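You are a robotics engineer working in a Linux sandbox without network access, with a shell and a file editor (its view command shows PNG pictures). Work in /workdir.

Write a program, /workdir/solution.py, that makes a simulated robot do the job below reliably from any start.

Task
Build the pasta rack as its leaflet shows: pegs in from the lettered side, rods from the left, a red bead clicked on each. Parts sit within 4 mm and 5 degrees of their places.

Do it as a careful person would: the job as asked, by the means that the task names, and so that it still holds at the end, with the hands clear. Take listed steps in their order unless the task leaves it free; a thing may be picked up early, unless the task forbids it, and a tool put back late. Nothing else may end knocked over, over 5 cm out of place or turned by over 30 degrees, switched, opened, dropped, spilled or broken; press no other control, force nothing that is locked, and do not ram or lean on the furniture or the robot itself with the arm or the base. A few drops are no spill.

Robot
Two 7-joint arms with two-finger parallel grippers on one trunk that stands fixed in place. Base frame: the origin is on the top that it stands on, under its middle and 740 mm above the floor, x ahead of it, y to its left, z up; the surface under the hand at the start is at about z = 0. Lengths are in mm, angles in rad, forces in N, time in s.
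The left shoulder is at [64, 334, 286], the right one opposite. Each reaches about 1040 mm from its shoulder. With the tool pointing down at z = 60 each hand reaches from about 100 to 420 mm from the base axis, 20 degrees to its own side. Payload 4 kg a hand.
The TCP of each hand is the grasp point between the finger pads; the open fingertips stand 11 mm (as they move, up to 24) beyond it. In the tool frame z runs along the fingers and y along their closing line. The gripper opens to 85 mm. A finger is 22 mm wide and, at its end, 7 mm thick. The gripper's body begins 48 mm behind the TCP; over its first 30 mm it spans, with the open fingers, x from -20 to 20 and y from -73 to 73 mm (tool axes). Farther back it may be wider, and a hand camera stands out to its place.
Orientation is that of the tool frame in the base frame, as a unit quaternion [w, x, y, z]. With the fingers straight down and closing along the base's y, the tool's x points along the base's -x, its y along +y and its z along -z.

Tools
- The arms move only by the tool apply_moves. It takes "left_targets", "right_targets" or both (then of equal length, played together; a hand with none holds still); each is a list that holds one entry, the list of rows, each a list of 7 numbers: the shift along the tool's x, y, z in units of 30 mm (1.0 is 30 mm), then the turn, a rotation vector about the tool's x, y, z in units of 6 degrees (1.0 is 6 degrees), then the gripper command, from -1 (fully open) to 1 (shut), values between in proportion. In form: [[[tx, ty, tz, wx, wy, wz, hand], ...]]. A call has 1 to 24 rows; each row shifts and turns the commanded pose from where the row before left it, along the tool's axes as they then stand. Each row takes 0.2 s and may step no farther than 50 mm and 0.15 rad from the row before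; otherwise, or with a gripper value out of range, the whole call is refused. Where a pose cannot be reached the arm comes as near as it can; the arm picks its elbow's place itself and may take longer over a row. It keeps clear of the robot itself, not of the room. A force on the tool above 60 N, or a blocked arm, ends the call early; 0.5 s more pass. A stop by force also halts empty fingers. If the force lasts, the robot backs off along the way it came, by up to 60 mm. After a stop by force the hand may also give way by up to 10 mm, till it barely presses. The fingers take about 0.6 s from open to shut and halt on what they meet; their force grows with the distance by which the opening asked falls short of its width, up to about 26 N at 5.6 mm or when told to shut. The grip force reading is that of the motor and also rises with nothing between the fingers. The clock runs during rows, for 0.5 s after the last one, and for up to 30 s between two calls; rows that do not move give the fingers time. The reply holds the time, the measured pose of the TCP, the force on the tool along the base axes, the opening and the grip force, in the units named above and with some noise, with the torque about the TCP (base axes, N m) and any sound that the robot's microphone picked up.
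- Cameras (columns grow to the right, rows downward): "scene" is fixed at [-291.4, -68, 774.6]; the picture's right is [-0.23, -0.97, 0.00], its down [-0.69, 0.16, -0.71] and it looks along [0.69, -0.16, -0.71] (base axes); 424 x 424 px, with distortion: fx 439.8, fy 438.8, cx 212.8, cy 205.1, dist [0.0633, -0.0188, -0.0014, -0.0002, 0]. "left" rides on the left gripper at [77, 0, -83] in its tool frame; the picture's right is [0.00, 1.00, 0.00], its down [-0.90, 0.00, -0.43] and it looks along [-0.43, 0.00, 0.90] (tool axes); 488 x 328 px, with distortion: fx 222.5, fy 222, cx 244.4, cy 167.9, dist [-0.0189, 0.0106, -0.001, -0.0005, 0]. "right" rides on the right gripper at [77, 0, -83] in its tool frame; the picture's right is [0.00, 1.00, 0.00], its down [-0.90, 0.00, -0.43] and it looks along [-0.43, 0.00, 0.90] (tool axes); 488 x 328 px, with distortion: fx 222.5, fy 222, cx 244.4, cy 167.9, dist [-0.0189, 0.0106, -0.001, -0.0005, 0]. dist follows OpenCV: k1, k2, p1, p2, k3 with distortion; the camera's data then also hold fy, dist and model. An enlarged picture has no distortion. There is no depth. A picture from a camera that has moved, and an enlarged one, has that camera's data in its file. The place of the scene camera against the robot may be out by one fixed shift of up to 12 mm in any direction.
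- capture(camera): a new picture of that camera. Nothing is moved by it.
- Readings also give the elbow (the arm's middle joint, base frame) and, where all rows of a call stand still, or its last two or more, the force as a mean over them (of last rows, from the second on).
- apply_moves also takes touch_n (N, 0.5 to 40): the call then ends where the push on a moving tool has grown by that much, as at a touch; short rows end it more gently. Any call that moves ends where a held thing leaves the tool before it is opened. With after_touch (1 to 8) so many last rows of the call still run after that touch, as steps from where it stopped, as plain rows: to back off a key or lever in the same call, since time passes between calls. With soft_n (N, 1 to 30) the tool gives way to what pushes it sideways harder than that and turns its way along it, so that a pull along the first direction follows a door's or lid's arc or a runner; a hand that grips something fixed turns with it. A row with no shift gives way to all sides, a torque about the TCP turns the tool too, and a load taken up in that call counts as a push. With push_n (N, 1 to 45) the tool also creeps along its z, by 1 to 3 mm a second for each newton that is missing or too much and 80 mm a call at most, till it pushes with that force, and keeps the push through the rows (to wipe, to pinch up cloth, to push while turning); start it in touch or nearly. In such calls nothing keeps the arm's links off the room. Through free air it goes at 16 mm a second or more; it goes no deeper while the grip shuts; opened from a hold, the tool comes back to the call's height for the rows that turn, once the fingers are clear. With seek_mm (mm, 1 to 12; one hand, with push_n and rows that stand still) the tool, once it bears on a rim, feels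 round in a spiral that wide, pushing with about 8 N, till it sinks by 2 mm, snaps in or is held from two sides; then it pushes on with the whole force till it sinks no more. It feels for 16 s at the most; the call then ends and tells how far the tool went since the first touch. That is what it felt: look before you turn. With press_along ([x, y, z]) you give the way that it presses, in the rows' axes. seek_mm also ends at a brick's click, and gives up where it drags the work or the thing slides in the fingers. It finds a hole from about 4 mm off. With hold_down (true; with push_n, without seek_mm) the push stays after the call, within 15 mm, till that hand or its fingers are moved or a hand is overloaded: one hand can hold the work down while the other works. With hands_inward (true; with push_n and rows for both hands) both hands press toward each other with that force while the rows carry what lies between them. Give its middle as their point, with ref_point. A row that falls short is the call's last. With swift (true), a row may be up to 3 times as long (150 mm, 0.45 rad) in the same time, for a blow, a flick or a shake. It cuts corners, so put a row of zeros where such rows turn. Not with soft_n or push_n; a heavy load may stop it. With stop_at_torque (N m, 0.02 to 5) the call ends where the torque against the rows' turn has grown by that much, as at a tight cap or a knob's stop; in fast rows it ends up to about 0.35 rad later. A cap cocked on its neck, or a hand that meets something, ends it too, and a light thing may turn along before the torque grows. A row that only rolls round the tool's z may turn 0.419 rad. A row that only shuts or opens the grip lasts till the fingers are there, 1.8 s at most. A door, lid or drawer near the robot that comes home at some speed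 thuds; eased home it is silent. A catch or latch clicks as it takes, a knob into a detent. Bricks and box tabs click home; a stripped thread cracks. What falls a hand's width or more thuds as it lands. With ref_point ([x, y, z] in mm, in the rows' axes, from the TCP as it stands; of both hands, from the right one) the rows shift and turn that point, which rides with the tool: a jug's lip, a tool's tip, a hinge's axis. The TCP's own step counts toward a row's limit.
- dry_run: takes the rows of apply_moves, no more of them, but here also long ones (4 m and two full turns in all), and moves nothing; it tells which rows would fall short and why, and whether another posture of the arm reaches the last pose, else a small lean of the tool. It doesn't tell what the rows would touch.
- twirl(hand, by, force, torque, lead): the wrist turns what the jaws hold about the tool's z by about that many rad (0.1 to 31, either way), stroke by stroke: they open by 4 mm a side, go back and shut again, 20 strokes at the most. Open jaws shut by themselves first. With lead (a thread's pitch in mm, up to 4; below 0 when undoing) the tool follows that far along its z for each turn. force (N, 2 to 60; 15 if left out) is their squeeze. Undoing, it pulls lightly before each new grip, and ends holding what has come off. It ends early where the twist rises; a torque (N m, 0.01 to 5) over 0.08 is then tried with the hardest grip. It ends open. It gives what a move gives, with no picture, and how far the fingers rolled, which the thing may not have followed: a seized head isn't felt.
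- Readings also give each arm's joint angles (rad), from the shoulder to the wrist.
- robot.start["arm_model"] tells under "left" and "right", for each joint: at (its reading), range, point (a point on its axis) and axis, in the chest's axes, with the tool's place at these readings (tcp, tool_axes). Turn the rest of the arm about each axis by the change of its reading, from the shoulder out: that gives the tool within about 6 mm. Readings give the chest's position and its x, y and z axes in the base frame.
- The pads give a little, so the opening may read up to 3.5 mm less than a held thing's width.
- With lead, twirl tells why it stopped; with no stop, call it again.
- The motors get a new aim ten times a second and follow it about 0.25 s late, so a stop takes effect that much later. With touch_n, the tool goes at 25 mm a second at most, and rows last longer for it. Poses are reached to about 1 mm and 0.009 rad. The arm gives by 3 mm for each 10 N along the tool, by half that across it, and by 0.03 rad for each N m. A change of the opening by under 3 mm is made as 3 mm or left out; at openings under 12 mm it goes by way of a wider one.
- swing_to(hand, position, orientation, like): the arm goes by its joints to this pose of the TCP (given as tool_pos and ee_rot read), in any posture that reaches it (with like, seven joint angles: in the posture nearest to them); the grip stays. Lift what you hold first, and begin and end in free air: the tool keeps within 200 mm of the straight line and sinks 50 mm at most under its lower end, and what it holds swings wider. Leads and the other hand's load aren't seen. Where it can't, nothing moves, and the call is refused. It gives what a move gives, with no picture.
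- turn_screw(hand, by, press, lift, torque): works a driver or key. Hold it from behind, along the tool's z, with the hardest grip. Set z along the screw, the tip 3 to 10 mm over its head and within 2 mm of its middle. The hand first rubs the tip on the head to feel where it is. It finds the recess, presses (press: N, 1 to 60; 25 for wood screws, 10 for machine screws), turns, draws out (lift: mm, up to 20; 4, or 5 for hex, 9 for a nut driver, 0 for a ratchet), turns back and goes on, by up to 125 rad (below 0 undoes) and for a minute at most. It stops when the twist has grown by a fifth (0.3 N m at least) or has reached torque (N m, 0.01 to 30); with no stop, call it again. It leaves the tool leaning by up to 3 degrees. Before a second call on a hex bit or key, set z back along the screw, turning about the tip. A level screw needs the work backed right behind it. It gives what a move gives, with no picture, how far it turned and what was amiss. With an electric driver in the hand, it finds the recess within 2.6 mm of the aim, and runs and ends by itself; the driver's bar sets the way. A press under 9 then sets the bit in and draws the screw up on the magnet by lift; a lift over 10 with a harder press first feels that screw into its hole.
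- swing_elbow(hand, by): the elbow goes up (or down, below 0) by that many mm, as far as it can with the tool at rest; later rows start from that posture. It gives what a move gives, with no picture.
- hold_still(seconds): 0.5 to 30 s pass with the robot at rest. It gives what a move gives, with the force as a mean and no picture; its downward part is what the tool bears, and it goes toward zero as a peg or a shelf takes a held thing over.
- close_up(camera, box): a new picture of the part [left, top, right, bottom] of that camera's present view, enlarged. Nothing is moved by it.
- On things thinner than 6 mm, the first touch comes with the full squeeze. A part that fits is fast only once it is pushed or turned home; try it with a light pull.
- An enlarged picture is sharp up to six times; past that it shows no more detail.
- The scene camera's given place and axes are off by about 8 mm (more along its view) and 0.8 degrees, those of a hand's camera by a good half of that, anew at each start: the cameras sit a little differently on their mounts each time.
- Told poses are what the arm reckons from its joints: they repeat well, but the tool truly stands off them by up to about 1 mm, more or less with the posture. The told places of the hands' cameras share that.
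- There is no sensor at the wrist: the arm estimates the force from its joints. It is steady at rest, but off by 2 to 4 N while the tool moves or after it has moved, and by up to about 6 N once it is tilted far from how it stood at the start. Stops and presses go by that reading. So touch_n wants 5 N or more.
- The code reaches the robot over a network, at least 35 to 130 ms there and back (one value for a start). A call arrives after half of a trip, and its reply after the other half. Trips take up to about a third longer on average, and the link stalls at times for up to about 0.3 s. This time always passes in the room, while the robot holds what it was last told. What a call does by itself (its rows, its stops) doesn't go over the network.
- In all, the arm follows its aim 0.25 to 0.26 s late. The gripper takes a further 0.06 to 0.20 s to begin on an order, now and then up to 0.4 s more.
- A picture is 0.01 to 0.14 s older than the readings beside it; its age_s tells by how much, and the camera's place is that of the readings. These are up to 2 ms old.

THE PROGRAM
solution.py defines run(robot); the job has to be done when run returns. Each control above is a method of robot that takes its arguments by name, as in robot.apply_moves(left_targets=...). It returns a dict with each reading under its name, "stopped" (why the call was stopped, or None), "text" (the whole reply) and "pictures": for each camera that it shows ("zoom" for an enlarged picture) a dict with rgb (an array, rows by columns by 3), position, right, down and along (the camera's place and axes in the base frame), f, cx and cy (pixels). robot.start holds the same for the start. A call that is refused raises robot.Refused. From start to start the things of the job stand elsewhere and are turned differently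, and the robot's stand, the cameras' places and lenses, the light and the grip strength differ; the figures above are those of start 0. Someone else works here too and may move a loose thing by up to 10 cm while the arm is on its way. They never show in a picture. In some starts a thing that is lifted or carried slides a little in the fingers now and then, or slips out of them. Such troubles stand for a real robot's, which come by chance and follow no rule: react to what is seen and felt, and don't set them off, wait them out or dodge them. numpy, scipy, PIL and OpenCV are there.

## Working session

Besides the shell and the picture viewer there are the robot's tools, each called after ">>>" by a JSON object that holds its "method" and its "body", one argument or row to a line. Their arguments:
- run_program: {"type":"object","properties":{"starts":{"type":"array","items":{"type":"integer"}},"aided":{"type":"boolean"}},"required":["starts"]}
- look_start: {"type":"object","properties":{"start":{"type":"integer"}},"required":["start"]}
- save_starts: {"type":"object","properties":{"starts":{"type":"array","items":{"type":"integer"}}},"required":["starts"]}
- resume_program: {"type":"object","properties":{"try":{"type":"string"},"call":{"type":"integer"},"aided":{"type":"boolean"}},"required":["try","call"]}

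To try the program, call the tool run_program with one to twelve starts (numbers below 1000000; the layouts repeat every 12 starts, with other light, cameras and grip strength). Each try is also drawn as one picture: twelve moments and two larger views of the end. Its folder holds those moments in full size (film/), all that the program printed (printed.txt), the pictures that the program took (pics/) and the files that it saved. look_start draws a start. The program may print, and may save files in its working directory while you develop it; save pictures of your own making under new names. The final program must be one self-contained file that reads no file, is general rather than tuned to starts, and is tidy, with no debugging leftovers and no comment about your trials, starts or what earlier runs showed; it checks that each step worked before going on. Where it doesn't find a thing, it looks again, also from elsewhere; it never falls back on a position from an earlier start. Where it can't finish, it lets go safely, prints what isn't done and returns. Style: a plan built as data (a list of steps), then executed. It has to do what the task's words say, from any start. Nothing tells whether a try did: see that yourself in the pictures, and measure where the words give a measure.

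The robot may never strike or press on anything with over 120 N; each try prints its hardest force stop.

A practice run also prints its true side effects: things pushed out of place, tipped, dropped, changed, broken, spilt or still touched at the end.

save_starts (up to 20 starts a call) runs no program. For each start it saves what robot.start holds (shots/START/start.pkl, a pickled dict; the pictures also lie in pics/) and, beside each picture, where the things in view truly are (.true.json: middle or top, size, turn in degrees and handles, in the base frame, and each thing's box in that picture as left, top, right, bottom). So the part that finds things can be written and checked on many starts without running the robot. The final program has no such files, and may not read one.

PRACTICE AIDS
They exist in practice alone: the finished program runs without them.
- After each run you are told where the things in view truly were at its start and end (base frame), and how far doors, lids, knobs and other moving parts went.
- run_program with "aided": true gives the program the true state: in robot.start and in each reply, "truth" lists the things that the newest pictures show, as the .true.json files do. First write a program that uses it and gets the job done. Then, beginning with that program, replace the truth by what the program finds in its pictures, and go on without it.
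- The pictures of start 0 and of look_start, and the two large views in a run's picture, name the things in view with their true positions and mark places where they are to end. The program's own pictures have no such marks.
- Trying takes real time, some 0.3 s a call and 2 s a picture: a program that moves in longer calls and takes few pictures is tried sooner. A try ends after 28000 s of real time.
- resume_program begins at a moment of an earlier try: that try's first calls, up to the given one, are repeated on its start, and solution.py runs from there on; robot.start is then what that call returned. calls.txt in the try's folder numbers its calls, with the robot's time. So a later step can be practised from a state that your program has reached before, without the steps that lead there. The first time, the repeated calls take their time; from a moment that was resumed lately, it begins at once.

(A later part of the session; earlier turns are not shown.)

```bash
cd /workdir; cat src/f_plan.py
```

```text
# ------------------------------------------------------------------ the plan

Step = namedtuple("Step", "name kind action seat way depth mates", defaults=(None, None, None, ()))
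ROD_FIRST, ROD_LEAD, BAR_Z = 122.0, 62.0, SOCKET_FLOOR + POST_LENGTH - BAR_SINK


def leaflet_steps():
    """The steps in the leaflet's order.

    Each gives a part's seat in the foot's frame, its way in (in its own frame), how far that goes,
    and the parts that it goes onto. A rod is threaded halfway, and fed home with a new grip.
    """
    sides, bars = (("left", -SOCKET_X), ("right", SOCKET_X)), ("left cross bar", "right cross bar")
    rod_z, face = BAR_Z + BAR_HOLE_Z, SOCKET_X + BAR_SIDE
    steps = [Step(side + " post", "post", "sink", shift(x, 0, SOCKET_FLOOR), -Z, SOCKET_TOP - SOCKET_FLOOR, ("foot",)) for side, x in sides]
    steps += [Step(side + " peg", "peg", "pin", facing((x, -SOCKET_SIDE, PEG_Z), Y, Z), Z, PEG_SHANK, ("foot", side + " post"))
              for side, x in sides]
    steps += [Step(side + " cross bar", "bar", "sink", shift(x, 0, BAR_Z), -Z, BAR_SINK, (side + " post",)) for side, x in sides]
    for n, y in enumerate(BAR_HOLES, 1):
        home = facing((-face, y, rod_z), X, Z)
        steps += [Step("rod %d" % n, "rod", "thread", home @ shift(z=ROD_FIRST - ROD_SHAFT), Z, ROD_FIRST, bars[:1]),
                  Step("rod %d" % n, "rod", "feed", home, Z, ROD_SHAFT - 2 * SOCKET_X, bars[1:])]
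    steps += [Step("bead %d" % n, "bead", "click", facing((ROD_SHAFT - face - BEAD_SINK, y, rod_z), X, Z), -Z, BEAD_SINK, ("rod %d" % n,))
              for n, y in enumerate(BAR_HOLES, 1)]
    return steps


FITTINGS = leaflet_steps()
PLAN = [Step("look at the table", None, "survey"), Step("foot", "foot", "stand"), *FITTINGS, Step("last look", None, "check")]


# ------------------------------------------------------------------ grasps

Grasp = namedtuple("Grasp", "G width opening tilt cost")
Grip = namedtuple("Grip", "closing width depth points")

GRIPS = {"foot": [Grip(X, 42, 16, [(x, 0, 39) for x in (-SOCKET_X, SOCKET_X)])],
         "post": [Grip(closing, width, 12, [(0, 0, z) for z in (100, 75, 130, 165, 45, 195)]) for closing, width in ((Y, 30), (X, 18))],
         "bar": [Grip(X, 28, 14, [(0, y, 30) for y in (0, -12, 12)]), Grip(Z, 43, 12, [(0, y, 21.5) for y in (-45, 45)])],
         "peg": [Grip(Y, 16, 6, [(0, 0, -14)])],
         "rod": [Grip(Y, 10, 9, [(0, 0, z) for z in (124, 165, 22, 240)])],
         "bead": [Grip(Y, 22, 9, [(0, 0, 12)]), Grip(Z, 21, 9, [(0, 0, 10.5)])]}
SYMMETRY = {"foot": 1, "post": 2, "bar": 2, "peg": 18, "rod": 18, "bead": 18}
RESTING = {"foot": pose(), "post": facing((0, 0, 9), X, Z), "bar": pose(), "bead": pose(),
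           "peg": facing((0, 0, 8), X, Z), "rod": facing((0, 0, 10), X, Z)}
TILTS = (0, 15, -15, 27, -27, 38, -38, 47, -47, 55, -55)
BEST_TILT = {"post": 45, "peg": 30, "bar": 15, "rod": 55, "bead": 0}
GAPE, HEAD_ROOM, ROD_DIP = 12.0, 1.5, 1.06
STANDOFF = {"post": 12.0, "peg": 8.0, "bar": 12.0, "rod": 9.0, "bead": 30.0}
LANDMARKS = {"post": [(0, 0, -30)], "bar": [(0, -105, BAR_HEIGHT), (0, 105, BAR_HEIGHT)], "bead": [(0, 0, -28)],
             "peg": [(0, 0, PEG_SHANK + 8), (0, 0, PEG_SHANK - 10), (0, -35, 8), (0, 35, 8)],
             "rod": [(0, -20, ROD_SHAFT + 8), (0, 0, ROD_SHAFT), (0, 20, ROD_SHAFT + 8)]}


def alike(kind, T):
    """The poses in which a part is just as it is in T."""
    return [T @ turn(Z, 360 * k / SYMMETRY[kind]) for k in range(SYMMETRY[kind])]


def can_roll(kind, T):
    return SYMMETRY[kind] > 2 and abs(T[2, 2]) < 0.5


def squared(kind, T):
    """T, or for a round part that lies on its side the like pose whose x points up."""
    return facing(T[:3, 3], T[:3, 2], Z) if can_roll(kind, T) else T


def leaning(point, down, toward, tilt, camera, depth, width):
    """The tool's pose with its fingers leaning from down to toward and pinching the point.

    Their lowest corner lies depth beyond the point; camera tells on which side that is.
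    """
    sine, cosine, sign = np.sin(np.radians(abs(tilt))), np.cos(np.radians(tilt)), np.sign(tilt) or 1
    z, x = cosine * down + sign * sine * toward, cosine * toward - sign * sine * down
    behind = depth * sine / cosine
    ahead = min(depth * cosine / max(sine, 1e-6), 22 / cosine - behind)
    corner = np.array(point, float) + depth * down - sign * (ahead - behind) / 2 * toward
    return facing(corner + sign * 11 * x - tip_reach(width) * z, z, camera * x)


def grasps(kind, T, roll=0):
    """The ways to take a part that rests at T, with the tool's pose in the part's squared frame, rolled about its z."""
    T, middle, found = squared(kind, T), Thing(kind, pose()).middle, []
    up = np.round(T[2, :3])
    for closing, width, depth, points in GRIPS[kind]:
        if closing @ up != 0:
            continue
        balls, boxes = hand_balls(width + GAPE), placed_boxes(SHAPES[kind], pose())
        lowest = 2 + (width / 2 + GAPE / 2 + 5) * np.sin(np.radians(abs(roll)))
        for point, tilt, camera in itertools.product(points, TILTS, (1, -1)):
            G = leaning(point, -up, np.cross(up, closing), tilt, camera, min(depth, carry(T, point)[2] - lowest), width)
            if point[2] < 0:
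                G = moved(G, -max(carry(G, balls[:, :3])[balls[:, 3] < 4, 2].max() + 3.8 + HEAD_ROOM, 0) * Z)
            if min(box_gaps(box, carry(G, balls[:, :3]), balls[:, 3]).min() for box in boxes) > 1:
                cost = np.linalg.norm((point - middle) * (1 - up ** 2)) / 100 + abs(roll) / 8
                found.append(Grasp(turn(Z, roll) @ G, width, width + GAPE, abs(tilt), cost))
    return found


def shy(kind, T, grasp):
    """A grasp that needs less room beside the part: it opens less, and takes a flat-sided part by its upper half."""
    rise = 0 if SHAPES[kind].rounds else 7
    return grasp._replace(G=moved(grasp.G, rise * np.round(T[2, :3])), opening=grasp.width + GAPE * 2 / 3, cost=grasp.cost + 1.5)


def manner(hand, grasp):
    """What tells one way to hold a part from another, however that is spun."""
    return hand, grasp.width, *np.round(grasp.G[2] * (10, 10, 10, 0.1))


def tippings(kind, T):
    """Grasps that lean so that a part can be set down a quarter turn on, each with a pose in which it then rests."""
    up, (middle, half), found = np.round(squared(kind, T)[2, :3]), SHAPES[kind].boxes[0], []
    for (closing, width, depth, _), side, camera in itertools.product(GRIPS[kind], (1, -1), (1, -1)):
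        if closing @ up == 0:
            down = side * np.cross(up, closing)
            z, rest = unit(down - up), inv(facing((0, 0, 0), -down, closing))
            beyond = min(depth, (half[closing == 0].min() - 1.5) * np.sqrt(2) - 11)
            G = facing(middle + (beyond - tip_reach(width)) * z, z, camera * np.cross(closing, z))
            found += [(Grasp(G, width, width + GAPE, 45, 0), rest)] * np.allclose(rest, squared(kind, rest))
    return found


def lift(thing):
    """The way up from the table for a thing; it slants outward where the trunk overhangs that."""
    balls = filling_balls((thing, thing.T))
    overhung = ball_gaps(balls[:, :3] * (1, 1, 0), balls[:, 3], TRUNK[:6] * (1, 1, 0, 1)).min() < 8
    return 70 * Z + 25 * overhung * unit(thing.middle * (1, 1, 0))


def tool_path(step, seat, G):
    """The tool's poses from before the entry to the seat, and back off the seated part."""
    before = seat @ pose(-step.way * (step.depth + STANDOFF[step.kind] + 20))
    return [before @ G, seat @ G, seat @ G @ shift(z=-45)]


class Planner:
    """Chooses hands, grasps and places for the rig, and shuns the manners in which the present step has failed."""

    def __init__(self, rig):
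        self.rig, self.failed = rig, []

    def in_sight(self, hand, kind, grasp):
        """Whether the hand's camera sees what it must while it fits a part held like that."""
        load = (Thing(kind, pose()), inv(grasp.G)) if kind == "post" else None
        shows = self.rig.would_see(hand, carry(inv(grasp.G), LANDMARKS[kind]), grasp.width, load)
        return shows.any() if kind == "bar" else shows.all()

    def bar_shown(self, hand, foot, tools, width):
        """For each of the tool's poses, what share of the right cross bar's outer face the hand's camera sees."""
        face = carry(foot, [(SOCKET_X + BAR_SIDE, y, BAR_Z + z) for y in range(-100, 101, 25) for z in (0, BAR_HEIGHT)])
        return self.rig.would_see(hand, np.vstack([carry(inv(T), face) for T in tools]), width).reshape(len(tools), -1).mean(1)

    def fittings(self, step, target, rest, things):
        """Likely ways to fit a part that rests like that: (cost, hand, grasp, seat), best first."""
        found, seats = [], alike(step.kind, target)
        for hand in HANDS:
            if step.kind == "bead" and not self.pressing(other(hand), target @ shift(z=BEAD_SINK - ROD_SHAFT - ROD_HEAD), things):
                continue
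            spaces = {}
            for grasp in grasps(step.kind, rest):
                if not self.in_sight(hand, step.kind, grasp):
                    continue
                paths = np.array([tool_path(step, seat, grasp.G) for seat in seats])
                stretch = self.rig.arms[hand].stretch(paths).max(1)
                good = np.nonzero((stretch < 1) & (paths[:, 0, 2, 2] < 0.3))[0]
                if len(good):
                    if grasp.width not in spaces:
                        spaces[grasp.width] = self.rig.space(hand, grasp.width + GAPE / 2, things=things)
                    room = spaces[grasp.width].tool_clearance(paths[good].reshape(-1, 4, 4)).reshape(-1, 3).min(1)
                    cost = stretch[good] + np.maximum(8 - room, 0) / 8 + abs(grasp.tilt - BEST_TILT[step.kind]) / 25
                    cost += grasp.cost / 2 + (1 + paths[good, 0, 2, 2]) / 2 + self.failed.count(manner(hand, grasp))
                    if step.kind == "bead":
                        shown = self.bar_shown(hand, target @ inv(step.seat), paths[good, 0], grasp.width)
                        cost, room = cost + 3 * np.maximum(0.5 - shown, 0), room * (shown > 0.2)
                    found += [(c, hand, grasp, seats[k]) for c, k, r in zip(cost, good, room) if r > 0.5]
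        return sorted(found, key=lambda entry: entry[0])

    def fit_way(self, step, hand, grasp, seat, things, rack, partner=NO_BALLS, since=None):
        load = (Thing(step.kind, seat), inv(grasp.G))
        path = tool_path(step, seat, grasp.G)
        way = self.rig.way(hand, path[:2], self.rig.space(hand, grasp.width, load, things, rack, partner), since=since)
        bare = self.rig.space(hand, grasp.width + GAPE / 2, things=things, partner=partner)
        return way and self.rig.way(hand, path[1:], bare, way.trail[-1:]) and way

    def pick_way(self, hand, thing, T, grasp, things):
        """The way down to a thing that lies at T and up again with it."""
        at = T @ grasp.G
        space = self.rig.space(hand, grasp.opening, things=[t for t in things if t is not thing], partner=self.rig.fixed(hand))
        if self.rig.arms[hand].stretch(at) < 1 and space.tool_clearance([at])[0] > 0:
            for back in (-at[:3, 2] * 55 + 25 * Z, 70 * Z):
                way = self.rig.way(hand, [moved(at, back), at, moved(at, lift(Thing(thing.kind, T)))], space)
                if way:
                    return way
        return None

    def lies(self, thing):
        square = squared(thing.kind, thing.T)
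        return [T for T in alike(thing.kind, square) if T[2, :3] @ square[2, :3] > 0.999]

    def direct(self, step, target, thing, things, rack, tries=4):
        """The best way to take the thing from where it lies straight to its seat: (cost, pick, its pose, grasp), or None."""
        things, found, picks = [t for t in things if t is not thing], [], {}
        options = [(cost + self.rig.arms[hand].stretch(T @ grasp.G), hand, grasp, seat, k, T)
                   for cost, hand, grasp, seat in self.fittings(step, target, thing.T, things)
                   for k, T in enumerate(self.lies(thing))]
        failed = set()
        for cost, hand, grasp, seat, k, T in sorted(options, key=lambda option: option[0]):
            if (hand, id(grasp), id(seat)) in failed:
                continue
            if (hand, id(grasp), k) not in picks:
                picks[hand, id(grasp), k] = self.pick_way(hand, thing, T, grasp, things)
            pick = picks[hand, id(grasp), k]
            way = pick and self.fit_way(step, hand, grasp, seat, things, rack, self.rig.fixed(hand), pick.trail[-1])
            if way:
                spun = inv(target) @ seat
                found.append((cost + (pick.cost + way.cost) / 2, pick, T @ inv(spun), grasp._replace(G=spun @ grasp.G)))
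            elif pick:
                failed.add((hand, id(grasp), id(seat)))
            if len(found) == tries:
                break
        return min(found, key=lambda entry: entry[0], default=None)

    def feeding(self, rod, target, things):
        """The way to grip a half threaded rod near its tip and feed it home, with the grasp; or None."""
        rig, ways = self.rig, []
        things = [t for t in things if t is not rod]
        for hand, tilt, roll in itertools.product(HANDS, (42, 35, 27), (0, 12, -12)):
            grasp = Grasp(turn(Z, roll) @ leaning((0, 0, ROD_SHAFT - ROD_LEAD), -X, Z, tilt, 1, 9, 10), 10, 10 + GAPE, tilt, 0)
            at, home = rod.T @ grasp.G, target @ grasp.G
            space = rig.space(hand, grasp.opening, things=things, partner=rig.fixed(hand))
            way = rig.way(hand, [moved(at, 55 * Z), at, home, moved(home, 55 * Z)], space)
            ways += [(way.cost + abs(roll) / 12 + (42 - tilt) / 15, way, grasp)] if way else []
        return min(ways, key=lambda entry: entry[0])[1:] if ways else None

    def pressing(self, hand, end, things, avoid=NO_BALLS, leans=(0, 25, 40, 55), lead_in=((0, 0, -35),)):
        """The way for shut fingertips to press on a part's end, along the z of its pose, by some shifts from there; or None."""
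        rig, shifts = self.rig, np.array([*lead_in, (0, 0, -3)]) @ end[:3, :3].T
        things = [t for t in things if t.kind != "rod" or np.linalg.norm(carry(t.T, -ROD_HEAD * Z) - end[:3, 3]) > 20]
        space = rig.space(hand, 0, things=things, partner=np.vstack([rig.fixed(hand), avoid]))
        leans = [(lean, roll) for lean in sorted({*leans, *np.negative(leans)}) for roll in range(0, 360, 20)]
        poses = np.array([end @ turn(Z, roll) @ shift(z=-3.8) @ turn(Y, lean) @ shift(7.5 * np.sign(lean), 0, 3.5 - tip_reach(0))
                          for lean, roll in leans])
        stretch = np.maximum(*(rig.arms[hand].stretch(pose(by) @ poses) for by in shifts[[0, -1]]))
        costs, ways = stretch + np.abs(leans)[:, 0] / 80 + (1 + poses[:, 2, 2]) / 2, []
        for k in np.argsort(costs):
            path = [moved(poses[k], by) for by in shifts]
            if stretch[k] < 1 and rig.would_see(hand, carry(inv(path[0]) @ end, [(0, 0, 0), (0, 0, 15)]), 0).all():
                way = rig.way(hand, path, space)
                ways += [way._replace(poses=[*path[:-1], poses[k]], cost=way.cost + 2 * costs[k])] if way else []
            if len(ways) == 4:
                break
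        return min(ways, key=lambda way: way.cost, default=None)

    def nudging(self, bar, side, y):
        """The way for shut fingertips to dip in between two rods and push a cross bar outward, to that side; or None."""
        end = bar.T @ facing((-side * BAR_SIDE, y, BAR_HEIGHT - 6), side * X, Z)
        ways = (self.pressing(hand, end, self.rig.things, leans=(60, 75, 88), lead_in=((40, 0, -8), (0, 0, -8))) for hand in HANDS)
        return min(filter(None, ways), key=lambda way: way.cost, default=None)

    def dragging(self, rack, T):
        """The way to grip a post low down and slide the rack till its foot stands at T: (way, post, grasp), or None."""
        rig, change, found = self.rig, T @ inv(rack[0].T), []
        others = [thing for thing in rig.things if thing not in rack]
        then = others + [Thing(part.kind, change @ part.T) for part in rack]
        for post, hand in itertools.product((part for part in rack if part.kind == "post"), HANDS):
            for grasp, spin in itertools.product(grasps("post", pose()), alike("post", pose())):
                grasp = grasp._replace(G=spin @ grasp.G)
                at, to = post.T @ grasp.G, change @ post.T @ grasp.G
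                if grasp.G[2, 3] > 120 or rig.arms[hand].stretch(np.array([at, to])).max() > 1:
                    continue
                changes = np.array([glide(at, to, share) @ inv(at) for share in np.linspace(0, 1, 8)])
                gaps = np.min([self.gaps(part, changes @ part.T, others) for part in rack if part.kind in ("foot", "bar")], 0)
                if gaps.min() < min(gaps[0] - 3, 5):
                    continue
                way = first = rig.way(hand, [at @ shift(z=-55), at], rig.space(hand, grasp.opening))
                for poses, things in (([at, to], others), ([to, to @ shift(z=-55)], then)):
                    way = way and rig.way(hand, poses, rig.space(hand, grasp.opening, things=things), way.trail[-1:])
                found += [(first.cost + way.cost + grasp.G[2, 3] / 100 - grasp.width / 12, first, post, grasp)] if way else []
        return min(found, key=lambda entry: entry[0])[1:] if found else None

    def picks(self, thing, things, count=6, choices=None):
        """For each hand, some of the plainest ways to pick a thing up: (cost, way, pose, grasp)."""
        found, rolls = [], (0, 12, -12) if can_roll(thing.kind, thing.T) else (0,)
        if not choices:
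            choices = [grasp for roll in rolls for grasp in grasps(thing.kind, thing.T, roll)]
            choices += [grasp._replace(G=shift(y=y) @ grasp.G, cost=abs(y) / 15) for grasp in choices
                        if thing.kind == "bar" and grasp.cost < 0.1 for y in (-45, 45, -70, 70)]
            choices += [shy(thing.kind, thing.T, grasp) for grasp in choices if grasp.tilt < 30 and thing.kind != "foot"]
        for hand in HANDS:
            options = [(self.rig.arms[hand].stretch(T @ grasp.G) + grasp.tilt / 40 + grasp.cost, T, grasp)
                       for grasp in choices for T in self.lies(thing)[::3]]
            ways = ((cost, self.pick_way(hand, thing, T, grasp, things), T, grasp)
                    for cost, T, grasp in sorted(options, key=lambda option: option[0]))
            found += itertools.islice(((cost + way.cost / 2, way, T, grasp) for cost, way, T, grasp in ways if way), count)
        return sorted(found, key=lambda entry: entry[0])

    def gaps(self, thing, poses, things):
        """How far the thing, at each pose, would be from the things, the robot's stands and the table's edges."""
        balls = filling_balls((thing, pose()))
        centres, radii = balls[:, :3] @ poses[:, :3, :3].transpose(0, 2, 1) + poses[:, None, :3, 3], balls[:, 3]
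        gaps = [box_gaps(box, centres, radii) for box in boxes_of(t for t in things if t is not thing)]
        gaps += [np.linalg.norm(centres[..., :2] - ball[:2], axis=-1) - ball[3] - radii - 15
                 for ball in (*TRUNK[:6], *(arm.column[0] for arm in self.rig.arms.values()))]
        gaps += [offset - centres @ normal - radii - 25 for normal, offset in self.rig.walls + self.rig.edges]
        return np.min(gaps, axis=0).min(1)

    def put_way(self, hand, thing, T, grasp, things):
        """The way to set a thing down at T, or just above that if the fingertips would touch the table first."""
        at, others, balls = T @ grasp.G, [t for t in things if t is not thing], hand_balls(grasp.opening)
        at, partner = moved(at, np.clip((balls[:, 3] - carry(at, balls[:, :3])[:, 2]).max(), 0, 4) * Z), self.rig.fixed(hand)
        way = self.rig.way(hand, [moved(at, 70 * Z), at], self.rig.space(hand, grasp.opening, things=others, partner=partner))
        laden = self.rig.space(hand, grasp.width, (thing, inv(grasp.G)), others, partner=partner)
        return way if way and laden.clearance(way.trail[:1])[0] > 0 else None

    def spots(self, thing, T, keep_clear):
        """Free places on the table for a thing that rests as it does at T, and a cost for each."""
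        if thing.kind == "rod":
            T = turn(unit(np.cross(Z, T[:3, 2])), ROD_DIP + np.degrees(np.arcsin(T[2, 2]))) @ T
        rest = moved(T, -np.r_[Thing(thing.kind, T).middle[:2], Thing(thing.kind, T).bottom])
        poses = np.array([on_table(x, y, yaw) @ rest for x in range(60, 760, 45) for y in range(-720, 721, 45)
                          for yaw in range(0, 360, 30)])
        gaps = self.gaps(thing, poses, self.rig.things + keep_clear)
        return poses[gaps > 25], np.maximum(70 - gaps[gaps > 25], 0) / 45

    def detour(self, thing, keep_clear, finals=None, suits=lambda T: True, picks=None, rest=None):
        """A way to set the thing down where it suits: (pick, its pose, grasp, new pose), or None.

        finals lists the (hand, grasp) by which it should be easy to take from there; rest tells how it is to lie, if not as now.
        """
        options = []
        for cost, pick, T, grasp in picks or self.picks(thing, self.rig.things):
            poses, costs = self.spots(thing, T if rest is None else rest, keep_clear)
            stretch = self.rig.arms[pick.hand].stretch(poses @ grasp.G)
            onward = np.min([self.rig.arms[hand].stretch(poses @ final.G) for hand, final in finals], 0) if finals else 0 * stretch
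            costs = cost + costs + 2 * stretch + 2 * onward + np.linalg.norm(poses[:, :3, 3] - T[:3, 3], axis=1) / 500
            costs += 0.3 * (1 - (poses[:, :3, :3] * T[:3, :3]).sum((1, 2)) / 3) + self.rig.random.random(len(poses)) * 0.3
            good = np.nonzero((stretch < 1) & (onward < 1))[0]
            options += [(costs[k], pick, T, grasp, poses[k]) for k in good[np.argsort(costs[good])[:25]]]
        for cost, pick, T, grasp, spot in sorted(options, key=lambda option: option[0])[:80]:
            if self.put_way(pick.hand, thing, spot, grasp, self.rig.things) and suits(spot):
                return pick, T, grasp, spot
        return None

    def staging(self, step, target, thing, things, rack, keep_clear, picks=None, rest=None):
        """A detour after which the thing can go straight to its seat, among the things that will be there then."""
        others = [t for t in things if t is not thing]
        fittings = self.fittings(step, target, thing.T if rest is None else rest, others)
        finals = list({id(grasp): (hand, grasp) for _, hand, grasp, _ in fittings}.values())
        return finals and self.detour(thing, keep_clear, finals, lambda T: self.direct(step, target, Thing(thing.kind, T), others, rack, 1),
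                                      picks, rest)


# ------------------------------------------------------------------ choosing where to build

def site(foot, margin=0):
    """The room on the table that the foot and the work on its pegs need."""
    shape = Shape().bulk((0, 0, 30), (300 + 2 * margin, 130 + 2 * margin, 60))
    for x in (-SOCKET_X, SOCKET_X):
        shape.bulk((x, -95, 30), (50 + 2 * margin, 70 + 2 * margin, 60))
    return Thing("site", foot, shape)


def rack_before(step, foot):
    """The rack as it should stand on a foot at that pose when a step begins."""
    earlier = itertools.takewhile(lambda s: s is not step, FITTINGS)
    return {"foot": Thing("foot", foot), **{s.name: Thing(s.kind, foot @ s.seat) for s in earlier}}


class Rehearsal:
    """Plays the job through in thought, to find a place for the foot at which all steps can be done."""

    def __init__(self, planner, foot):
        self.planner, self.rig, self.foot = planner, planner.rig, foot
        self.fixed = [thing for thing in self.rig.things if thing.kind in ("leaflet", "rest")]
        self.parts = [thing for thing in self.rig.things if thing is not foot and thing not in self.fixed]

    def stage(self, step, T, parts):
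        """The things on the table and the rack's parts when a step begins, with those of the loose parts that are still left."""
        rack = rack_before(step, T)
        later = {s.kind for s in FITTINGS if s.name not in rack}
        return self.fixed + list(rack.values()) + [part for part in parts if part.kind in later], list(rack.values())

    def uncovered(self, T):
        return [part for part in self.parts if overlap(part, site(T)) < -10]

    def feasible(self, step, T):
        """Whether the step can be done at all with the foot at T."""
        target, (things, rack) = T @ step.seat, self.stage(step, T, [])
        if step.action == "feed":
            return bool(self.planner.feeding(rack[-1], target, things))
        return any(self.planner.fit_way(step, hand, grasp, seat, things, rack)
                   for _, hand, grasp, seat in self.planner.fittings(step, target, RESTING[step.kind], things)[:60])

    def effort(self, T):
        """A cost for doing the job with the foot at T, which counts the parts that must be moved or regripped."""
        total, spare = 0, self.uncovered(T)
        for kind in STANDOFF:
            steps = [step for step in FITTINGS if step.kind == kind and step.action != "feed"]
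            for step, part in itertools.zip_longest(steps, [part for part in spare if part.kind == kind]):
                found = part and self.planner.direct(step, T @ step.seat, part, *self.stage(step, T, spare), 1)
                total += min(found[0], 7) if found else 10
        return total

    def ways_to_move(self, T, picks):
        things, rack = self.stage(FITTINGS[0], T, self.uncovered(T))
        return [(cost + put.cost / 2, pick, lie, grasp) for cost, pick, lie, grasp in picks
                for put in [self.planner.put_way(pick.hand, rack[0], T, grasp, things)] if put]

    def clearing(self, T):
        """The next part that is in the way of a rack at T, or would be shut in by it, with a detour for it; or None."""
        spare = self.uncovered(T)
        for part in self.parts:
            step = [step for step in FITTINGS if step.kind == part.kind and step.action != "feed"][-1]
            things, rack = self.stage(step, T, spare)
            looming = self.fixed + rack + [Thing(t.kind, moved(t.T, 25 * Z)) for t in rack if t.kind == "bar"]
            if part not in spare or not self.planner.picks(part, looming, 1):
                detour = self.planner.staging(step, T @ step.seat, part, things, rack, [site(T, 50)]) or self.planner.detour(part, [site(T, 80)])
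                if detour:
                    return part, detour
        return None

    def places(self):
        """Free places for the foot, first those across the robot's front that cover few parts and turn their left to the rods."""
        poses = np.array([on_table(x, y, yaw) for x in range(180, 520, 30) for y in range(-330, 331, 30) for yaw in range(0, 360, 10)
                          if abs(np.cos(np.radians(yaw))) < 0.8])
        stays = self.fixed + [part for part in self.parts if part.kind == "rod"]
        poses = poses[self.planner.gaps(site(pose()), poses, stays) > 20]
        rods = np.mean([part.middle for part in self.parts if part.kind == "rod"], 0)
        costs = 6 * poses[:, 0, 0] ** 2 + ((poses[:, :2, 3] - (340, 0)) ** 2 / (120 ** 2, 220 ** 2)).sum(1)
        costs += np.linalg.norm(poses[:, :3, 3] - 300 * poses[:, :3, 0] - rods, axis=1) / 300
        for part in self.parts:
            points = (np.linalg.inv(poses)[:, None] @ np.insert(carry(part.T, corners(part.shape)), 3, 1, 1)[..., None])[..., :2, 0]
            costs += 0.5 * ((points.min(1) < (160, 75)) & (points.max(1) > (-160, -110))).all(1)
        while np.isfinite(costs.min()):
            T = poses[costs.argmin()]
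            costs[costs.argmin()] = np.inf
            costs += 1.5 * np.exp(-((poses[:, :2, 3] - T[:2, 3]) ** 2).sum(1) / 50 ** 2 - ((poses[:, :2, 0] - T[:2, 0]) ** 2).sum(1) / 0.25 ** 2)
            yield T

    def best_place(self):
        """Where the foot should stand; the steps must stay feasible if it creeps a little from there."""
        picks, found, hardest = self.planner.picks(self.foot, self.fixed, 12), [], list(FITTINGS[::-1])
        for count, T in enumerate(itertools.chain([self.foot.T], itertools.islice(self.places(), 400))):
            if len(found) >= 5 or found and count > 80:
                break
            if count and not self.ways_to_move(T, picks):
                continue
            for creep in ((0, 0, 0), (8, 8, 1.5), (-8, -8, -1.5)):
                failed = next((k for k, step in enumerate(hardest) if not self.feasible(step, T @ on_table(*creep))), None)
                if failed is not None:
                    hardest.insert(0, hardest.pop(failed))
                    break
            if failed is None or any(creep):
                found.append((self.effort(T) + (T[1, 3] / 130) ** 2 + 6 * (count > 0) + 20 * (failed is not None), T))
            note("site", (count, untwist(T)[[0, 1, 5]].round(), hardest[0].name if failed is not None else "", creep, found[-1][0] if found and found[-1][1] is T else None, len(self.parts) - len(self.uncovered(T))))
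        return min(found, key=lambda entry: entry[0])[1] if found else None
```

```bash
cd /workdir; cat src/j_fit.py
```

```text
# ------------------------------------------------------------------ fitting the parts

NUDGES = ((0, 0), (0, 0), (2, 0), (-2, 0), (0, 1.3), (0, -1.3), (3.5, 0), (-3.5, 0))
FOOT_STAYS = (2, 2, 0, 0, 0, 1)
POST_SWAYS = (0.5, 0.5, 0.5, 0.8, 0.8, 1)
BAR_SWAYS = (3, 3, 0.8, 0.7, 0.7, 1.2)
SEATED = {"post": (0.5, 0.5, 1.5, 0.8, 0.8, 1), "peg": (0.8, 0.8, 2, 1, 1, 0), "bar": BAR_SWAYS,
          "rod": (1, 1, 3, 0.6, 1.2, 0), "bead": (1, 1, 2, 1, 1, 0)}
ROD_SAG = (52, 56, 88, 94, 116, 122), (0, -2.6, -2.6, 0, 0, 2.7)
ROD_STRAYS, CREEP, ASTRAY = (3, 3, 3, 0.5, 1.2, 0.5), 15.0, 10.0


def look_alike(H, slid, pinch, lens):
    """A held rod's pose if it had slid so far, and swung just so that its tip shows at the same place in the hand's camera."""
    tip = carry(H, ROD_SHAFT * Z)
    across = np.cross(Y, tip - lens[:3, 3])
    swung = -slid * (H[:3, 2] @ across) / (np.cross(Y, tip + slid * H[:3, 2] - pinch[:3, 3]) @ across)
    return pinch @ turn(Y, np.degrees(swung)) @ inv(pinch) @ H @ shift(z=slid)


def hanging(middle, behind):
    """The pose of a rod whose head is so far behind the middle of its hole in the left bar."""
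    return middle @ turn(Y, np.interp(behind, *ROD_SAG)) @ shift(z=-behind)


class Fitter:
    """Brings a held part into its seat on the rack."""

    def __init__(self, worker):
        self.worker, self.rig, self.planner = worker, worker.rig, worker.planner
        self.rack = {}
        self.seats = {step.name: step.seat for step in FITTINGS}

    def seat(self, step):
        """Where a part belongs, going by where its mates were last seen."""
        mates = [self.rack[name].T for name in step.mates]
        nominal = self.rack["foot"].T @ step.seat
        if step.kind == "bar":
            return mates[0] @ shift(z=POST_LENGTH - BAR_SINK)
        if step.kind in ("rod", "bead"):
            left, right = (self.hole(step, side + " cross bar")[:3, 3] for side in HANDS)
            hole, x = (left, -SOCKET_X) if step.kind == "rod" else (right, SOCKET_X)
            return facing(hole, right - left, nominal[:3, 0]) @ shift(z=step.seat[0, 3] - x + BAR_SIDE)
        return nominal

    def goal(self, step, hand, short=0.0):
        """The tool's pose that holds the part so far short of its seat."""
        return self.seat(step) @ pose(-step.way * short) @ inv(self.rig.load[hand][1])

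    def short(self, step, hand):
        """How far the held part is from its seat, along its way in."""
        return -(inv(self.seat(step)) @ self.rig.sighted(hand) @ self.rig.load[hand][1])[:3, 3] @ step.way

    def approach(self, step, hand, grasp):
        """Brings a held part before its seat, spun as little as may be from what was planned."""
        rig, (part, H) = self.rig, self.rig.load[hand]
        choices = [(spin, inv(H @ spin)) for spin in sorted(alike(step.kind, pose()), key=lambda spin: -spin[0, 0])]
        if np.less(apart(inv(H), grasp.G), (3, 4)).all():
            choices.insert(1, (pose(), grasp.G))
        for spin, G in choices:
            way = self.planner.fit_way(step, hand, grasp._replace(G=G), self.seat(step), rig.things, list(self.rack.values()),
                                       rig.fixed(hand), rig.joints(hand))
            if way:
                break
        else:
            raise Trouble("no way to the seat of the %s" % step.name)
        rig.load[hand], self.worker.grasped[hand] = (part, H @ spin), self.worker.grasped[hand] @ spin
        rig.travel(way)
        if step.kind == "peg":
            self.worker.mind_ground(hand, way.poses[0][:3, 3])
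        return way

    def eye_socket(self, step, hand):
        """Holds the part before its socket and measures both."""
        rig, foot = self.rig, self.rack["foot"]
        rig.slide(hand, self.goal(step, hand, step.depth + STANDOFF[step.kind]), step=10)
        view = rig.look(hand, carry(foot.T, [(step.seat[0, 3] + x, y, z) for x in (-30, 30) for y in (-50, 35) for z in (18, 80)]))
        if not self.worker.measure(view, foot, FOOT_STAYS):
            raise Trouble("the foot is not where it was")
        self.worker.measure_held(hand, view)

    def eye_post(self, step, hand):
        """Holds the bar beside the top of its post and measures both."""
        rig, post = self.rig, self.rack[step.mates[0]]
        top = post.T @ shift(z=POST_LENGTH)
        marks = carry(top, [(x, y, z) for x in (-12, 12) for y in (-18, 18) for z in (0, -30)])
        above = self.goal(step, hand, step.depth + 15)
        beside = [moved(above, top[:3, :2] @ (x * np.sign(step.seat[0, 3]), y)) for x in (48, 62) for y in range(-90, 91, 15)]
        rig.slide(hand, max(beside, key=lambda T: rig.would_see(hand, carry(inv(T), marks), rig.opening(hand), rig.load[hand]).sum()
                            - apart(T, above)[0] / 200), step=15)
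        view = rig.look(hand, marks, 20)
        if not self.worker.measure(view, post, POST_SWAYS, self.rack["foot"].T @ self.seats[step.mates[0]]):
            raise Trouble("the %s is not where it was" % step.mates[0])
        self.worker.measure_held(hand)
        rig.slide(hand, self.goal(step, hand, step.depth + 12), step=12)

    def before(self, step, hand, short, nudge):
        """Brings the part's leading end into line, so far short of its seat, but for a nudge across and along the closing line."""
        rig, goal, way = self.rig, self.goal(step, hand, short), self.seat(step)[:3, 2]
        lead = carry(rig.load[hand][1], {"peg": PEG_SHANK, "rod": ROD_SHAFT}.get(step.kind, 0) * Z)
        across = unit(np.cross(way, goal[:3, 1])) if abs(way @ goal[:3, 1]) < 0.7 else goal[:3, 0]
        return rig.settle(hand, moved(goal, nudge[0] * across + nudge[1] * np.cross(across, way)), lead)

    def at_home(self, step, hand, short):
        """Whether a held post or bar that stopped so far short has gone home; a bar may have given way in the fingers instead."""
        if step.kind == "post" or short >= 2:
            return step.kind == "post" and short < 8
        self.worker.measure_held(hand)
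        return self.short(step, hand) < 4 and apart(self.seat(step), self.rig.sighted(hand) @ self.rig.load[hand][1])[1] < 4

    def sink(self, step, hand, trail):
        """Lowers a post or bar gently into its seat, and starts afresh where it meets the rim."""
        rig, eye = self.rig, self.eye_socket if step.kind == "post" else self.eye_post
        for nudge in NUDGES:
            eye(step, hand)
            way = self.seat(step)[:3, :3] @ step.way
            start = self.before(step, hand, step.depth + 3, nudge)
            for touch in (9, 14):
                rig.slide(hand, moved(start, way * (step.depth + 7)), step=3, touch_n=touch)
                short = self.short(step, hand)
                note("sink %.1f" % short, rig, hand)
                if not 2 <= short <= step.depth - 4:
                    break
            if self.at_home(step, hand, short):
                return
            rig.slide(hand, moved(start, -way * 9), step=6)
        raise Trouble("the %s does not go in" % step.name)

    def track(self, hand):
        foot = self.rack["foot"]
        return self.see_foot(self.rig.look(hand, carry(foot.T, corners(foot.shape)), 40))

    def see_foot(self, view):
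        """Measures the foot in a view; what stands on it is taken to have moved with it."""
        foot = self.rack["foot"]
        was = foot.T
        seen = self.worker.measure(view, foot, FOOT_STAYS)
        for name, part in self.rack.items():
            followed = foot.T @ inv(was) @ part.T
            strays = [np.linalg.norm(T[:3, 3] - (foot.T @ self.seats.get(name, pose()))[:3, 3]) for T in (followed, part.T)]
            part.T = followed if part is not foot and strays[0] < strays[1] + 1 else part.T
        return seen

    def hole(self, step, name):
        return self.rack[name].T @ shift(-BAR_SIDE, step.seat[1, 3], BAR_HOLE_Z)

    def eye_bar(self, hand, name, more=np.zeros((0, 3))):
        """Measures a cross bar in a picture that also shows some more points."""
        bar = self.rack[name]
        view = self.rig.look(hand, np.vstack([carry(bar.T, corners(bar.shape)), more]), 25)
        if not self.worker.measure(view, bar, BAR_SWAYS, self.rack["foot"].T @ self.seats[name], BAR_HOLE_Z * Z):
            raise Trouble("the %s is not where it was" % name)
        return view

    def mouth(self, step):
        """How far a peg or rod is from its seat when its tip reaches the hole."""
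        if step.kind == "peg":
            return step.depth
        return ROD_SHAFT - (inv(self.seat(step)) @ self.hole(step, step.mates[0]))[2, 3]

    def eye_hole(self, step, hand):
        """Measures what the held peg or rod is to go into."""
        if step.kind == "rod":
            return self.eye_bar(hand, step.mates[0], carry(self.seat(step), [(0, 0, ROD_SHAFT - self.mouth(step) - 50)]))
        if not self.track(hand):
            raise Trouble("the foot is not where it was")

    def eye_rod(self, step, hand, own, avoid):
        """Measures the held rod against its bar, in the hand's own view and from aside with the other hand's camera."""
        rig, helper, name = self.rig, other(hand), step.mates[0]
        bar, hole, (rod, H) = self.rack[name], self.hole(step, name), rig.load[hand]
        rod.T = rig.sighted(hand) @ H
        marks = np.vstack([carry(rod.T, [(0, 0, ROD_SHAFT), (0, 0, ROD_SHAFT - 35)]), carry(bar.T, [(0, y, BAR_HEIGHT) for y in (-105, 105)])])

        def dislike(axes, along):
            x, y, z = (along @ hole[:3, :3]).T
            return 3 * abs(abs(y) - 0.75) + abs(x) + 100 * ((x < -0.55) | (abs(y) < 0.45))

        if not rig.watch(helper, marks, (240, 300), slopes=(30, 40, 55), avoid=avoid, dislike=dislike):
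            return
        aside = rig.look(helper, np.vstack([carry(bar.T, corners(bar.shape)), marks]), 25)
        aside.slack = Loose(pose(), (3, 3, 3, 0.3, 0.3, 0.3))
        sight = Sight(aside, bar.shape, lambda: aside.of(bar.T), self.worker.screens(aside, bar))
        matched, tool = fit([sight], [aside.slack]), rig.sighted(hand)
        note("aside", "bar", sight, aside.slack, matched)

        def sights(loose):
            return [Sight(view, rod.shape, lambda view=view: view.of(tool @ loose.T), self.worker.screens(view, rod)) for view in (own, aside)]

        pinch = self.worker.pinch[hand]
        guesses = [(0.02 * abs(pitch), Loose(H, ROD_STRAYS, pinch, (0, 0, 0, 0, pitch, 0))) for pitch in (0, -1.5, 1.5, -3, 3)]
        guesses += [(0.04, Loose(look_alike(H, slid, pinch, rig.lens[hand]), ROD_STRAYS, pinch)) for slid in (-4, 4, -8, 8, -13, 13)]
        held, result = best_fit(sights, guesses, 0.8)
        note("own", "rod", sights(held)[0], held, result); note("aside", "rod", sights(held)[1], held, result)
        note("tip shift", carry(inv(hole) @ tool @ held.T, ROD_SHAFT * Z) - carry(inv(hole) @ tool @ H, ROD_SHAFT * Z))
        if matched.good and result.good:
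            rig.load[hand], self.worker.grasped[hand] = (rod, held.T), held.T

    def upright(self, step, hand):
        """Measures what a peg or rod is going into, and tells whether that still stands as it should."""
        try:
            self.eye_hole(step, hand)
        except Trouble:
            return False
        return abs(self.rack[step.mates[0]].T[2, 0]) < np.radians(1.8)

    def advance(self, step, hand, start):
        """Pushes a peg or rod in from 3 mm before its hole, and tells whether it went in or pushed the rack along."""
        way, stride, inside = self.seat(step)[:3, 2], 15, -3
        for _ in range(8):
            start = moved(start, stride * way)
            self.rig.slide(hand, start, step=4, touch_n=10)
            note("pushed", self.rig, hand); step.kind == "peg" and note("other", self.rig.force(other(hand)))
            if not self.upright(step, hand):
                return False
            short = self.short(step, hand)
            note("inside", np.array([inside + stride, self.mouth(step) - short, short]))
            if self.mouth(step) - short < inside + stride - 6.5:
                return False
            if short < 1.5 or stride < 8:
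                return short < 6
            inside = self.mouth(step) - short
            stride = min(short, 42 if inside > 18 else 13)
        return False

    def thread(self, step, hand, trail):
        """Feeds a peg or rod into its hole. The rack is too light for the arm to feel a miss, so the camera watches."""
        rig = self.rig
        for attempt, nudge in enumerate(NUDGES):
            if step.action == "thread" or attempt:
                self.track(hand)
            rig.slide(hand, rig.trimmed(hand, self.goal(step, hand, self.mouth(step) + STANDOFF[step.kind])), step=6, touch_n=10)
            view = self.eye_hole(step, hand)
            as_taken = self.worker.measure_held(hand, view, step.action == "feed")
            if step.kind == "rod" and (attempt == 1 or not as_taken):
                self.eye_rod(step, hand, view, rig.body(hand, trail[::2]))
            start = self.before(step, hand, self.mouth(step) + 3, nudge)
            if self.advance(step, hand, start):
                return
            rig.slide(hand, moved(start, -9 * self.seat(step)[:3, 2]), step=4)
            self.eye_hole(step, hand)
        raise Trouble("%s does not go into the %s" % (step.name, step.mates[0]))

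    def steady(self, post, helper, avoid):
        """Has the helper's shut fingertips bear down on a post, and tells whether there is a way to.

        The arm gives twice as much along the tool as across it, so it moves aslant to push straight down.
        """
        rig = self.rig
        way = self.planner.pressing(helper, facing(carry(post.T, POST_LENGTH * Z), -Z, X), rig.things, avoid)
        if way:
            rig.arrive(way, 0)
            at = rig.trimmed(helper, way.poses[1])
            down = unit(-Z - at[:3, 2] * at[2, 2])
            rig.slide(helper, moved(at, -7 * down), step=10)
            if rig.slide(helper, moved(at, 7 * down), step=1.5, touch_n=7):
                note("touched", rig, helper)
                rig.play({helper: rig.rows(helper, [rig.aim[helper]], 5, 6)}, push_n=20, hold_down=True, press_along=(down @ at[:3, :3]).tolist())
            note("steadied", rig, helper)
        return bool(way)

    def pin(self, step, hand, trail):
        """Threads a peg and pushes it home, while the other hand keeps the light foot from sliding."""
        rig, helper = self.rig, other(hand)
        self.track(hand)
        steadied = self.steady(self.rack[step.mates[1]], helper, rig.body(hand, trail[::2]))
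        try:
            self.thread(step, hand, trail)
            rig.slide(hand, moved(rig.aim[hand], 5 * self.seat(step)[:3, 2]), step=1.5, touch_n=7)
            note("home", rig, hand); note("   other", rig, helper)
        finally:
            if steadied:
                rig.slide(helper, moved(rig.aim[helper], 40 * Z), step=6)

    def hang(self, step):
        """Reckons with a partly threaded rod's hanging askew in the left bar, and gives the pose of the hole's middle."""
        rod, middle = self.rack[step.name], self.seat(step._replace(seat=self.seats[step.name])) @ shift(z=BAR_SIDE)
        rod.T = hanging(middle, -(inv(middle) @ rod.T)[2, 3])
        return middle

    def regrip(self, step):
        """Grips a half threaded rod beyond the left bar."""
        rig, rod = self.rig, self.rack[step.name]
        middle = self.hang(step)
        found = self.planner.feeding(rod, self.seat(step), rig.things)
        if not found:
            raise Trouble("no way to feed %s home" % step.name)
        way, grasp = found
        hand = way.hand
        rig.arrive(way, grasp.opening)
        view = rig.look(hand, carry(rod.T, [(0, 0, ROD_SHAFT + 10), (0, 0, ROD_SHAFT - 100)]), 25)
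        if not self.worker.measure(view, rod, (0, 1, 2, 1, 0, 0), rod.T, carry(inv(rod.T), middle[:3, 3]), ASKEW):
            raise Trouble("%s is not where it was" % step.name)
        at = rig.trimmed(hand, rod.T @ grasp.G)
        rig.slide(hand, moved(at, 25 * Z), step=15)
        if rig.slide(hand, at, step=5, touch_n=10):
            rig.slide(hand, moved(at, 55 * Z))
            raise Trouble("the fingers met something on their way to %s" % step.name)
        self.worker.close(hand, rod, grasp)
        return way, grasp

    def back(self, step, helper, avoid):
        """Sets the helper's shut fingertips against the rod's head, far enough to take up the left post's play."""
        rig, rod, feed = self.rig, self.rack[step.mates[0]], step._replace(kind="rod", seat=self.seats[step.mates[0]])
        way = self.planner.pressing(helper, rod.T @ shift(z=-ROD_HEAD), rig.things, avoid)
        if not way:
            raise Trouble("no way to hold %s against its bead" % step.mates[0])
        G = inv(rod.T) @ way.poses[1]
        rig.arrive(way, 0)
        self.eye_bar(helper, "left cross bar")
        rod.T = self.seat(feed)
        rod.T = rod.T @ shift(z=max((inv(rod.T) @ self.rack["foot"].T @ feed.seat)[2, 3] + 3, 0.5))
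        rig.slide(helper, rig.trimmed(helper, rod.T @ shift(z=-15) @ G), step=10)
        rig.slide(helper, rig.trimmed(helper, rod.T @ G), step=3, touch_n=8)
        note("backed", rig, helper)
        self.eye_bar(helper, "left cross bar")

    def press(self, step, hand):
        """Presses a bead that sits on its rod's tip till it snaps, while the other hand holds its ground; tells whether it did."""
        rig, helper, along = self.rig, other(hand), self.seat(step)[:3, 2]
        ground = rig.tool(helper)[:3, 3]
        for _ in range(14):
            if "snap" in rig.heard or rig.force(hand) @ along > 45 or self.short(step, hand) < -9:
                break
            yielded = np.clip((ground - rig.tool(helper)[:3, 3]) @ along, -1.2, 1.2)
            rig.play({h: rig.rows(h, [moved(rig.aim[h], along * (sign * 1.5 + yielded))], 5, 2) for h, sign in ((hand, -1), (helper, 1))})
            note("press %.1f" % self.short(step, hand), rig, hand); note("   other", rig, helper)
        snapped = "snap" in rig.heard
        rig.play({h: rig.rows(h, [moved(rig.aim[h], along * (along @ (rig.tool(h) - rig.aim[h])[:3, 3]))], 5, 3) for h in HANDS})
        note("eased %.1f" % self.short(step, hand), rig, hand)
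        return snapped

    def click(self, step, hand, trail):
        """Sets a bead on its rod's tip and presses it home against the other hand's fingertips."""
        rig, helper, rod = self.rig, other(hand), self.rack[step.mates[0]]
        as_taken = rig.load[hand][1]
        self.track(hand)
        self.back(step, helper, rig.body(hand, trail[::2]))
        try:
            for nudge in NUDGES:
                rig.slide(hand, self.goal(step, hand, step.depth + STANDOFF["bead"]), step=10)
                self.worker.measure_held(hand, self.eye_bar(hand, "right cross bar"))
                if not np.less(apart(rig.load[hand][1], as_taken), (3, 8)).all():
                    raise Trouble("%s has shifted in the fingers" % step.name)
                clear = carry(inv(self.seat(step)) @ rod.T, ROD_SHAFT * Z)[2] + 5
                start, rig.heard = self.before(step, hand, clear, nudge), ""
                rig.slide(hand, moved(start, (2 - clear) * self.seat(step)[:3, 2]), step=2, touch_n=6)
                note("set %.1f of %.1f" % (self.short(step, hand), clear - 5), rig, hand)
                if self.short(step, hand) < clear - 14 and self.press(step, hand):
                    return
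            raise Trouble("%s does not click home" % step.name)
        finally:
            rig.slide(helper, moved(rig.aim[helper], -35 * rod.T[:3, 2]), step=12)

    def lacks(self, step):
        """How far a fitted part is from its seat, along its way in."""
        return -(inv(self.seat(step)) @ self.rack[step.name].T)[:3, 3] @ step.way

    def crept_back(self, step, view):
        """Tells whether a view shows that a fed rod has crept back from its seat, and if so notes where it is."""
        rod, middle = self.rack[step.name], self.seat(step) @ shift(z=BAR_SIDE)
        screens = self.worker.screens(view, rod)
        guesses = [(0.15 * (out > CREEP), Loose(hanging(middle, BAR_SIDE + out), (2, 2, 3, 0.6 + 3 * abs(side), 1.2, 0), middle, (0, 0, 0, 3 * side, 0, 0)))
                   for out in range(0, 130, 10) for side in ((0,) if out < step.depth else (0, -1, 1))]
        loose, result = best_fit(lambda loose: [Sight(view, rod.shape, lambda: view.of(loose.T), screens)], guesses, 0.7)
        crept = (inv(self.seat(step)) @ loose.T)[2, 3] < -CREEP and result.count > 50 and result.support + result.weakest > 1.3
        note("creep", "rod", Sight(view, rod.shape, lambda: view.of(loose.T), screens), loose, result); note("creep", (crept, (inv(self.seat(step)) @ loose.T)[2, 3].round(1)))
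        if crept:
            rod.T = loose.T
        return crept

    def see_part(self, step, view):
        """Measures a fitted part in a view, and tells whether it shows in its seat, or a rod at least in the left bar."""
        part, seat, pivot = self.rack[step.name], self.seat(step), np.zeros(3)
        if step.kind == "bar":
            seat, pivot = self.rack["foot"].T @ step.seat, BAR_HOLE_Z * Z
        if step.action == "thread":
            middle = self.hang(step)
            seat, pivot = part.T, (inv(part.T) @ middle)[:3, 3]
        seen = self.worker.measure(view, part, SEATED[step.kind], seat, pivot, NEARBY)
        note("seated " + step.name, (seen, untwist(inv(self.seat(step)) @ part.T), untwist(inv(self.rack["foot"].T @ step.seat) @ part.T)))
        off = carry(inv(seat) @ part.T, pivot) - pivot
        if seen and np.linalg.norm(off[:2]) > ASTRAY:
            seen, part.T = False, seat
        if step.kind not in ("post", "bar"):
            part.T = seat @ shift(z=np.clip(off[2], -2, 2) * (step.action != "thread"))
        if seen is not None and step.action == "feed" and self.crept_back(step, view):
            return True
        return seen

    def back_out(self, step, hand):
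        """Draws a held part clear of its seat, if it is in it; a rod that was being fed goes back halfway."""
        rig, seat = self.rig, self.seat(step)
        clear = ROD_SHAFT - ROD_FIRST if step.action == "feed" else (self.mouth(step) if step.kind == "rod" else step.depth) + 25
        inside = clear - self.short(step, hand)
        if inside > 0 and np.linalg.norm(carry(inv(seat) @ rig.sighted(hand) @ rig.load[hand][1], np.zeros(3))[:2]) < 15:
            rig.slide(hand, moved(rig.aim[hand], -inside * seat[:3, :3] @ step.way), step=4, touch_n=15)
```

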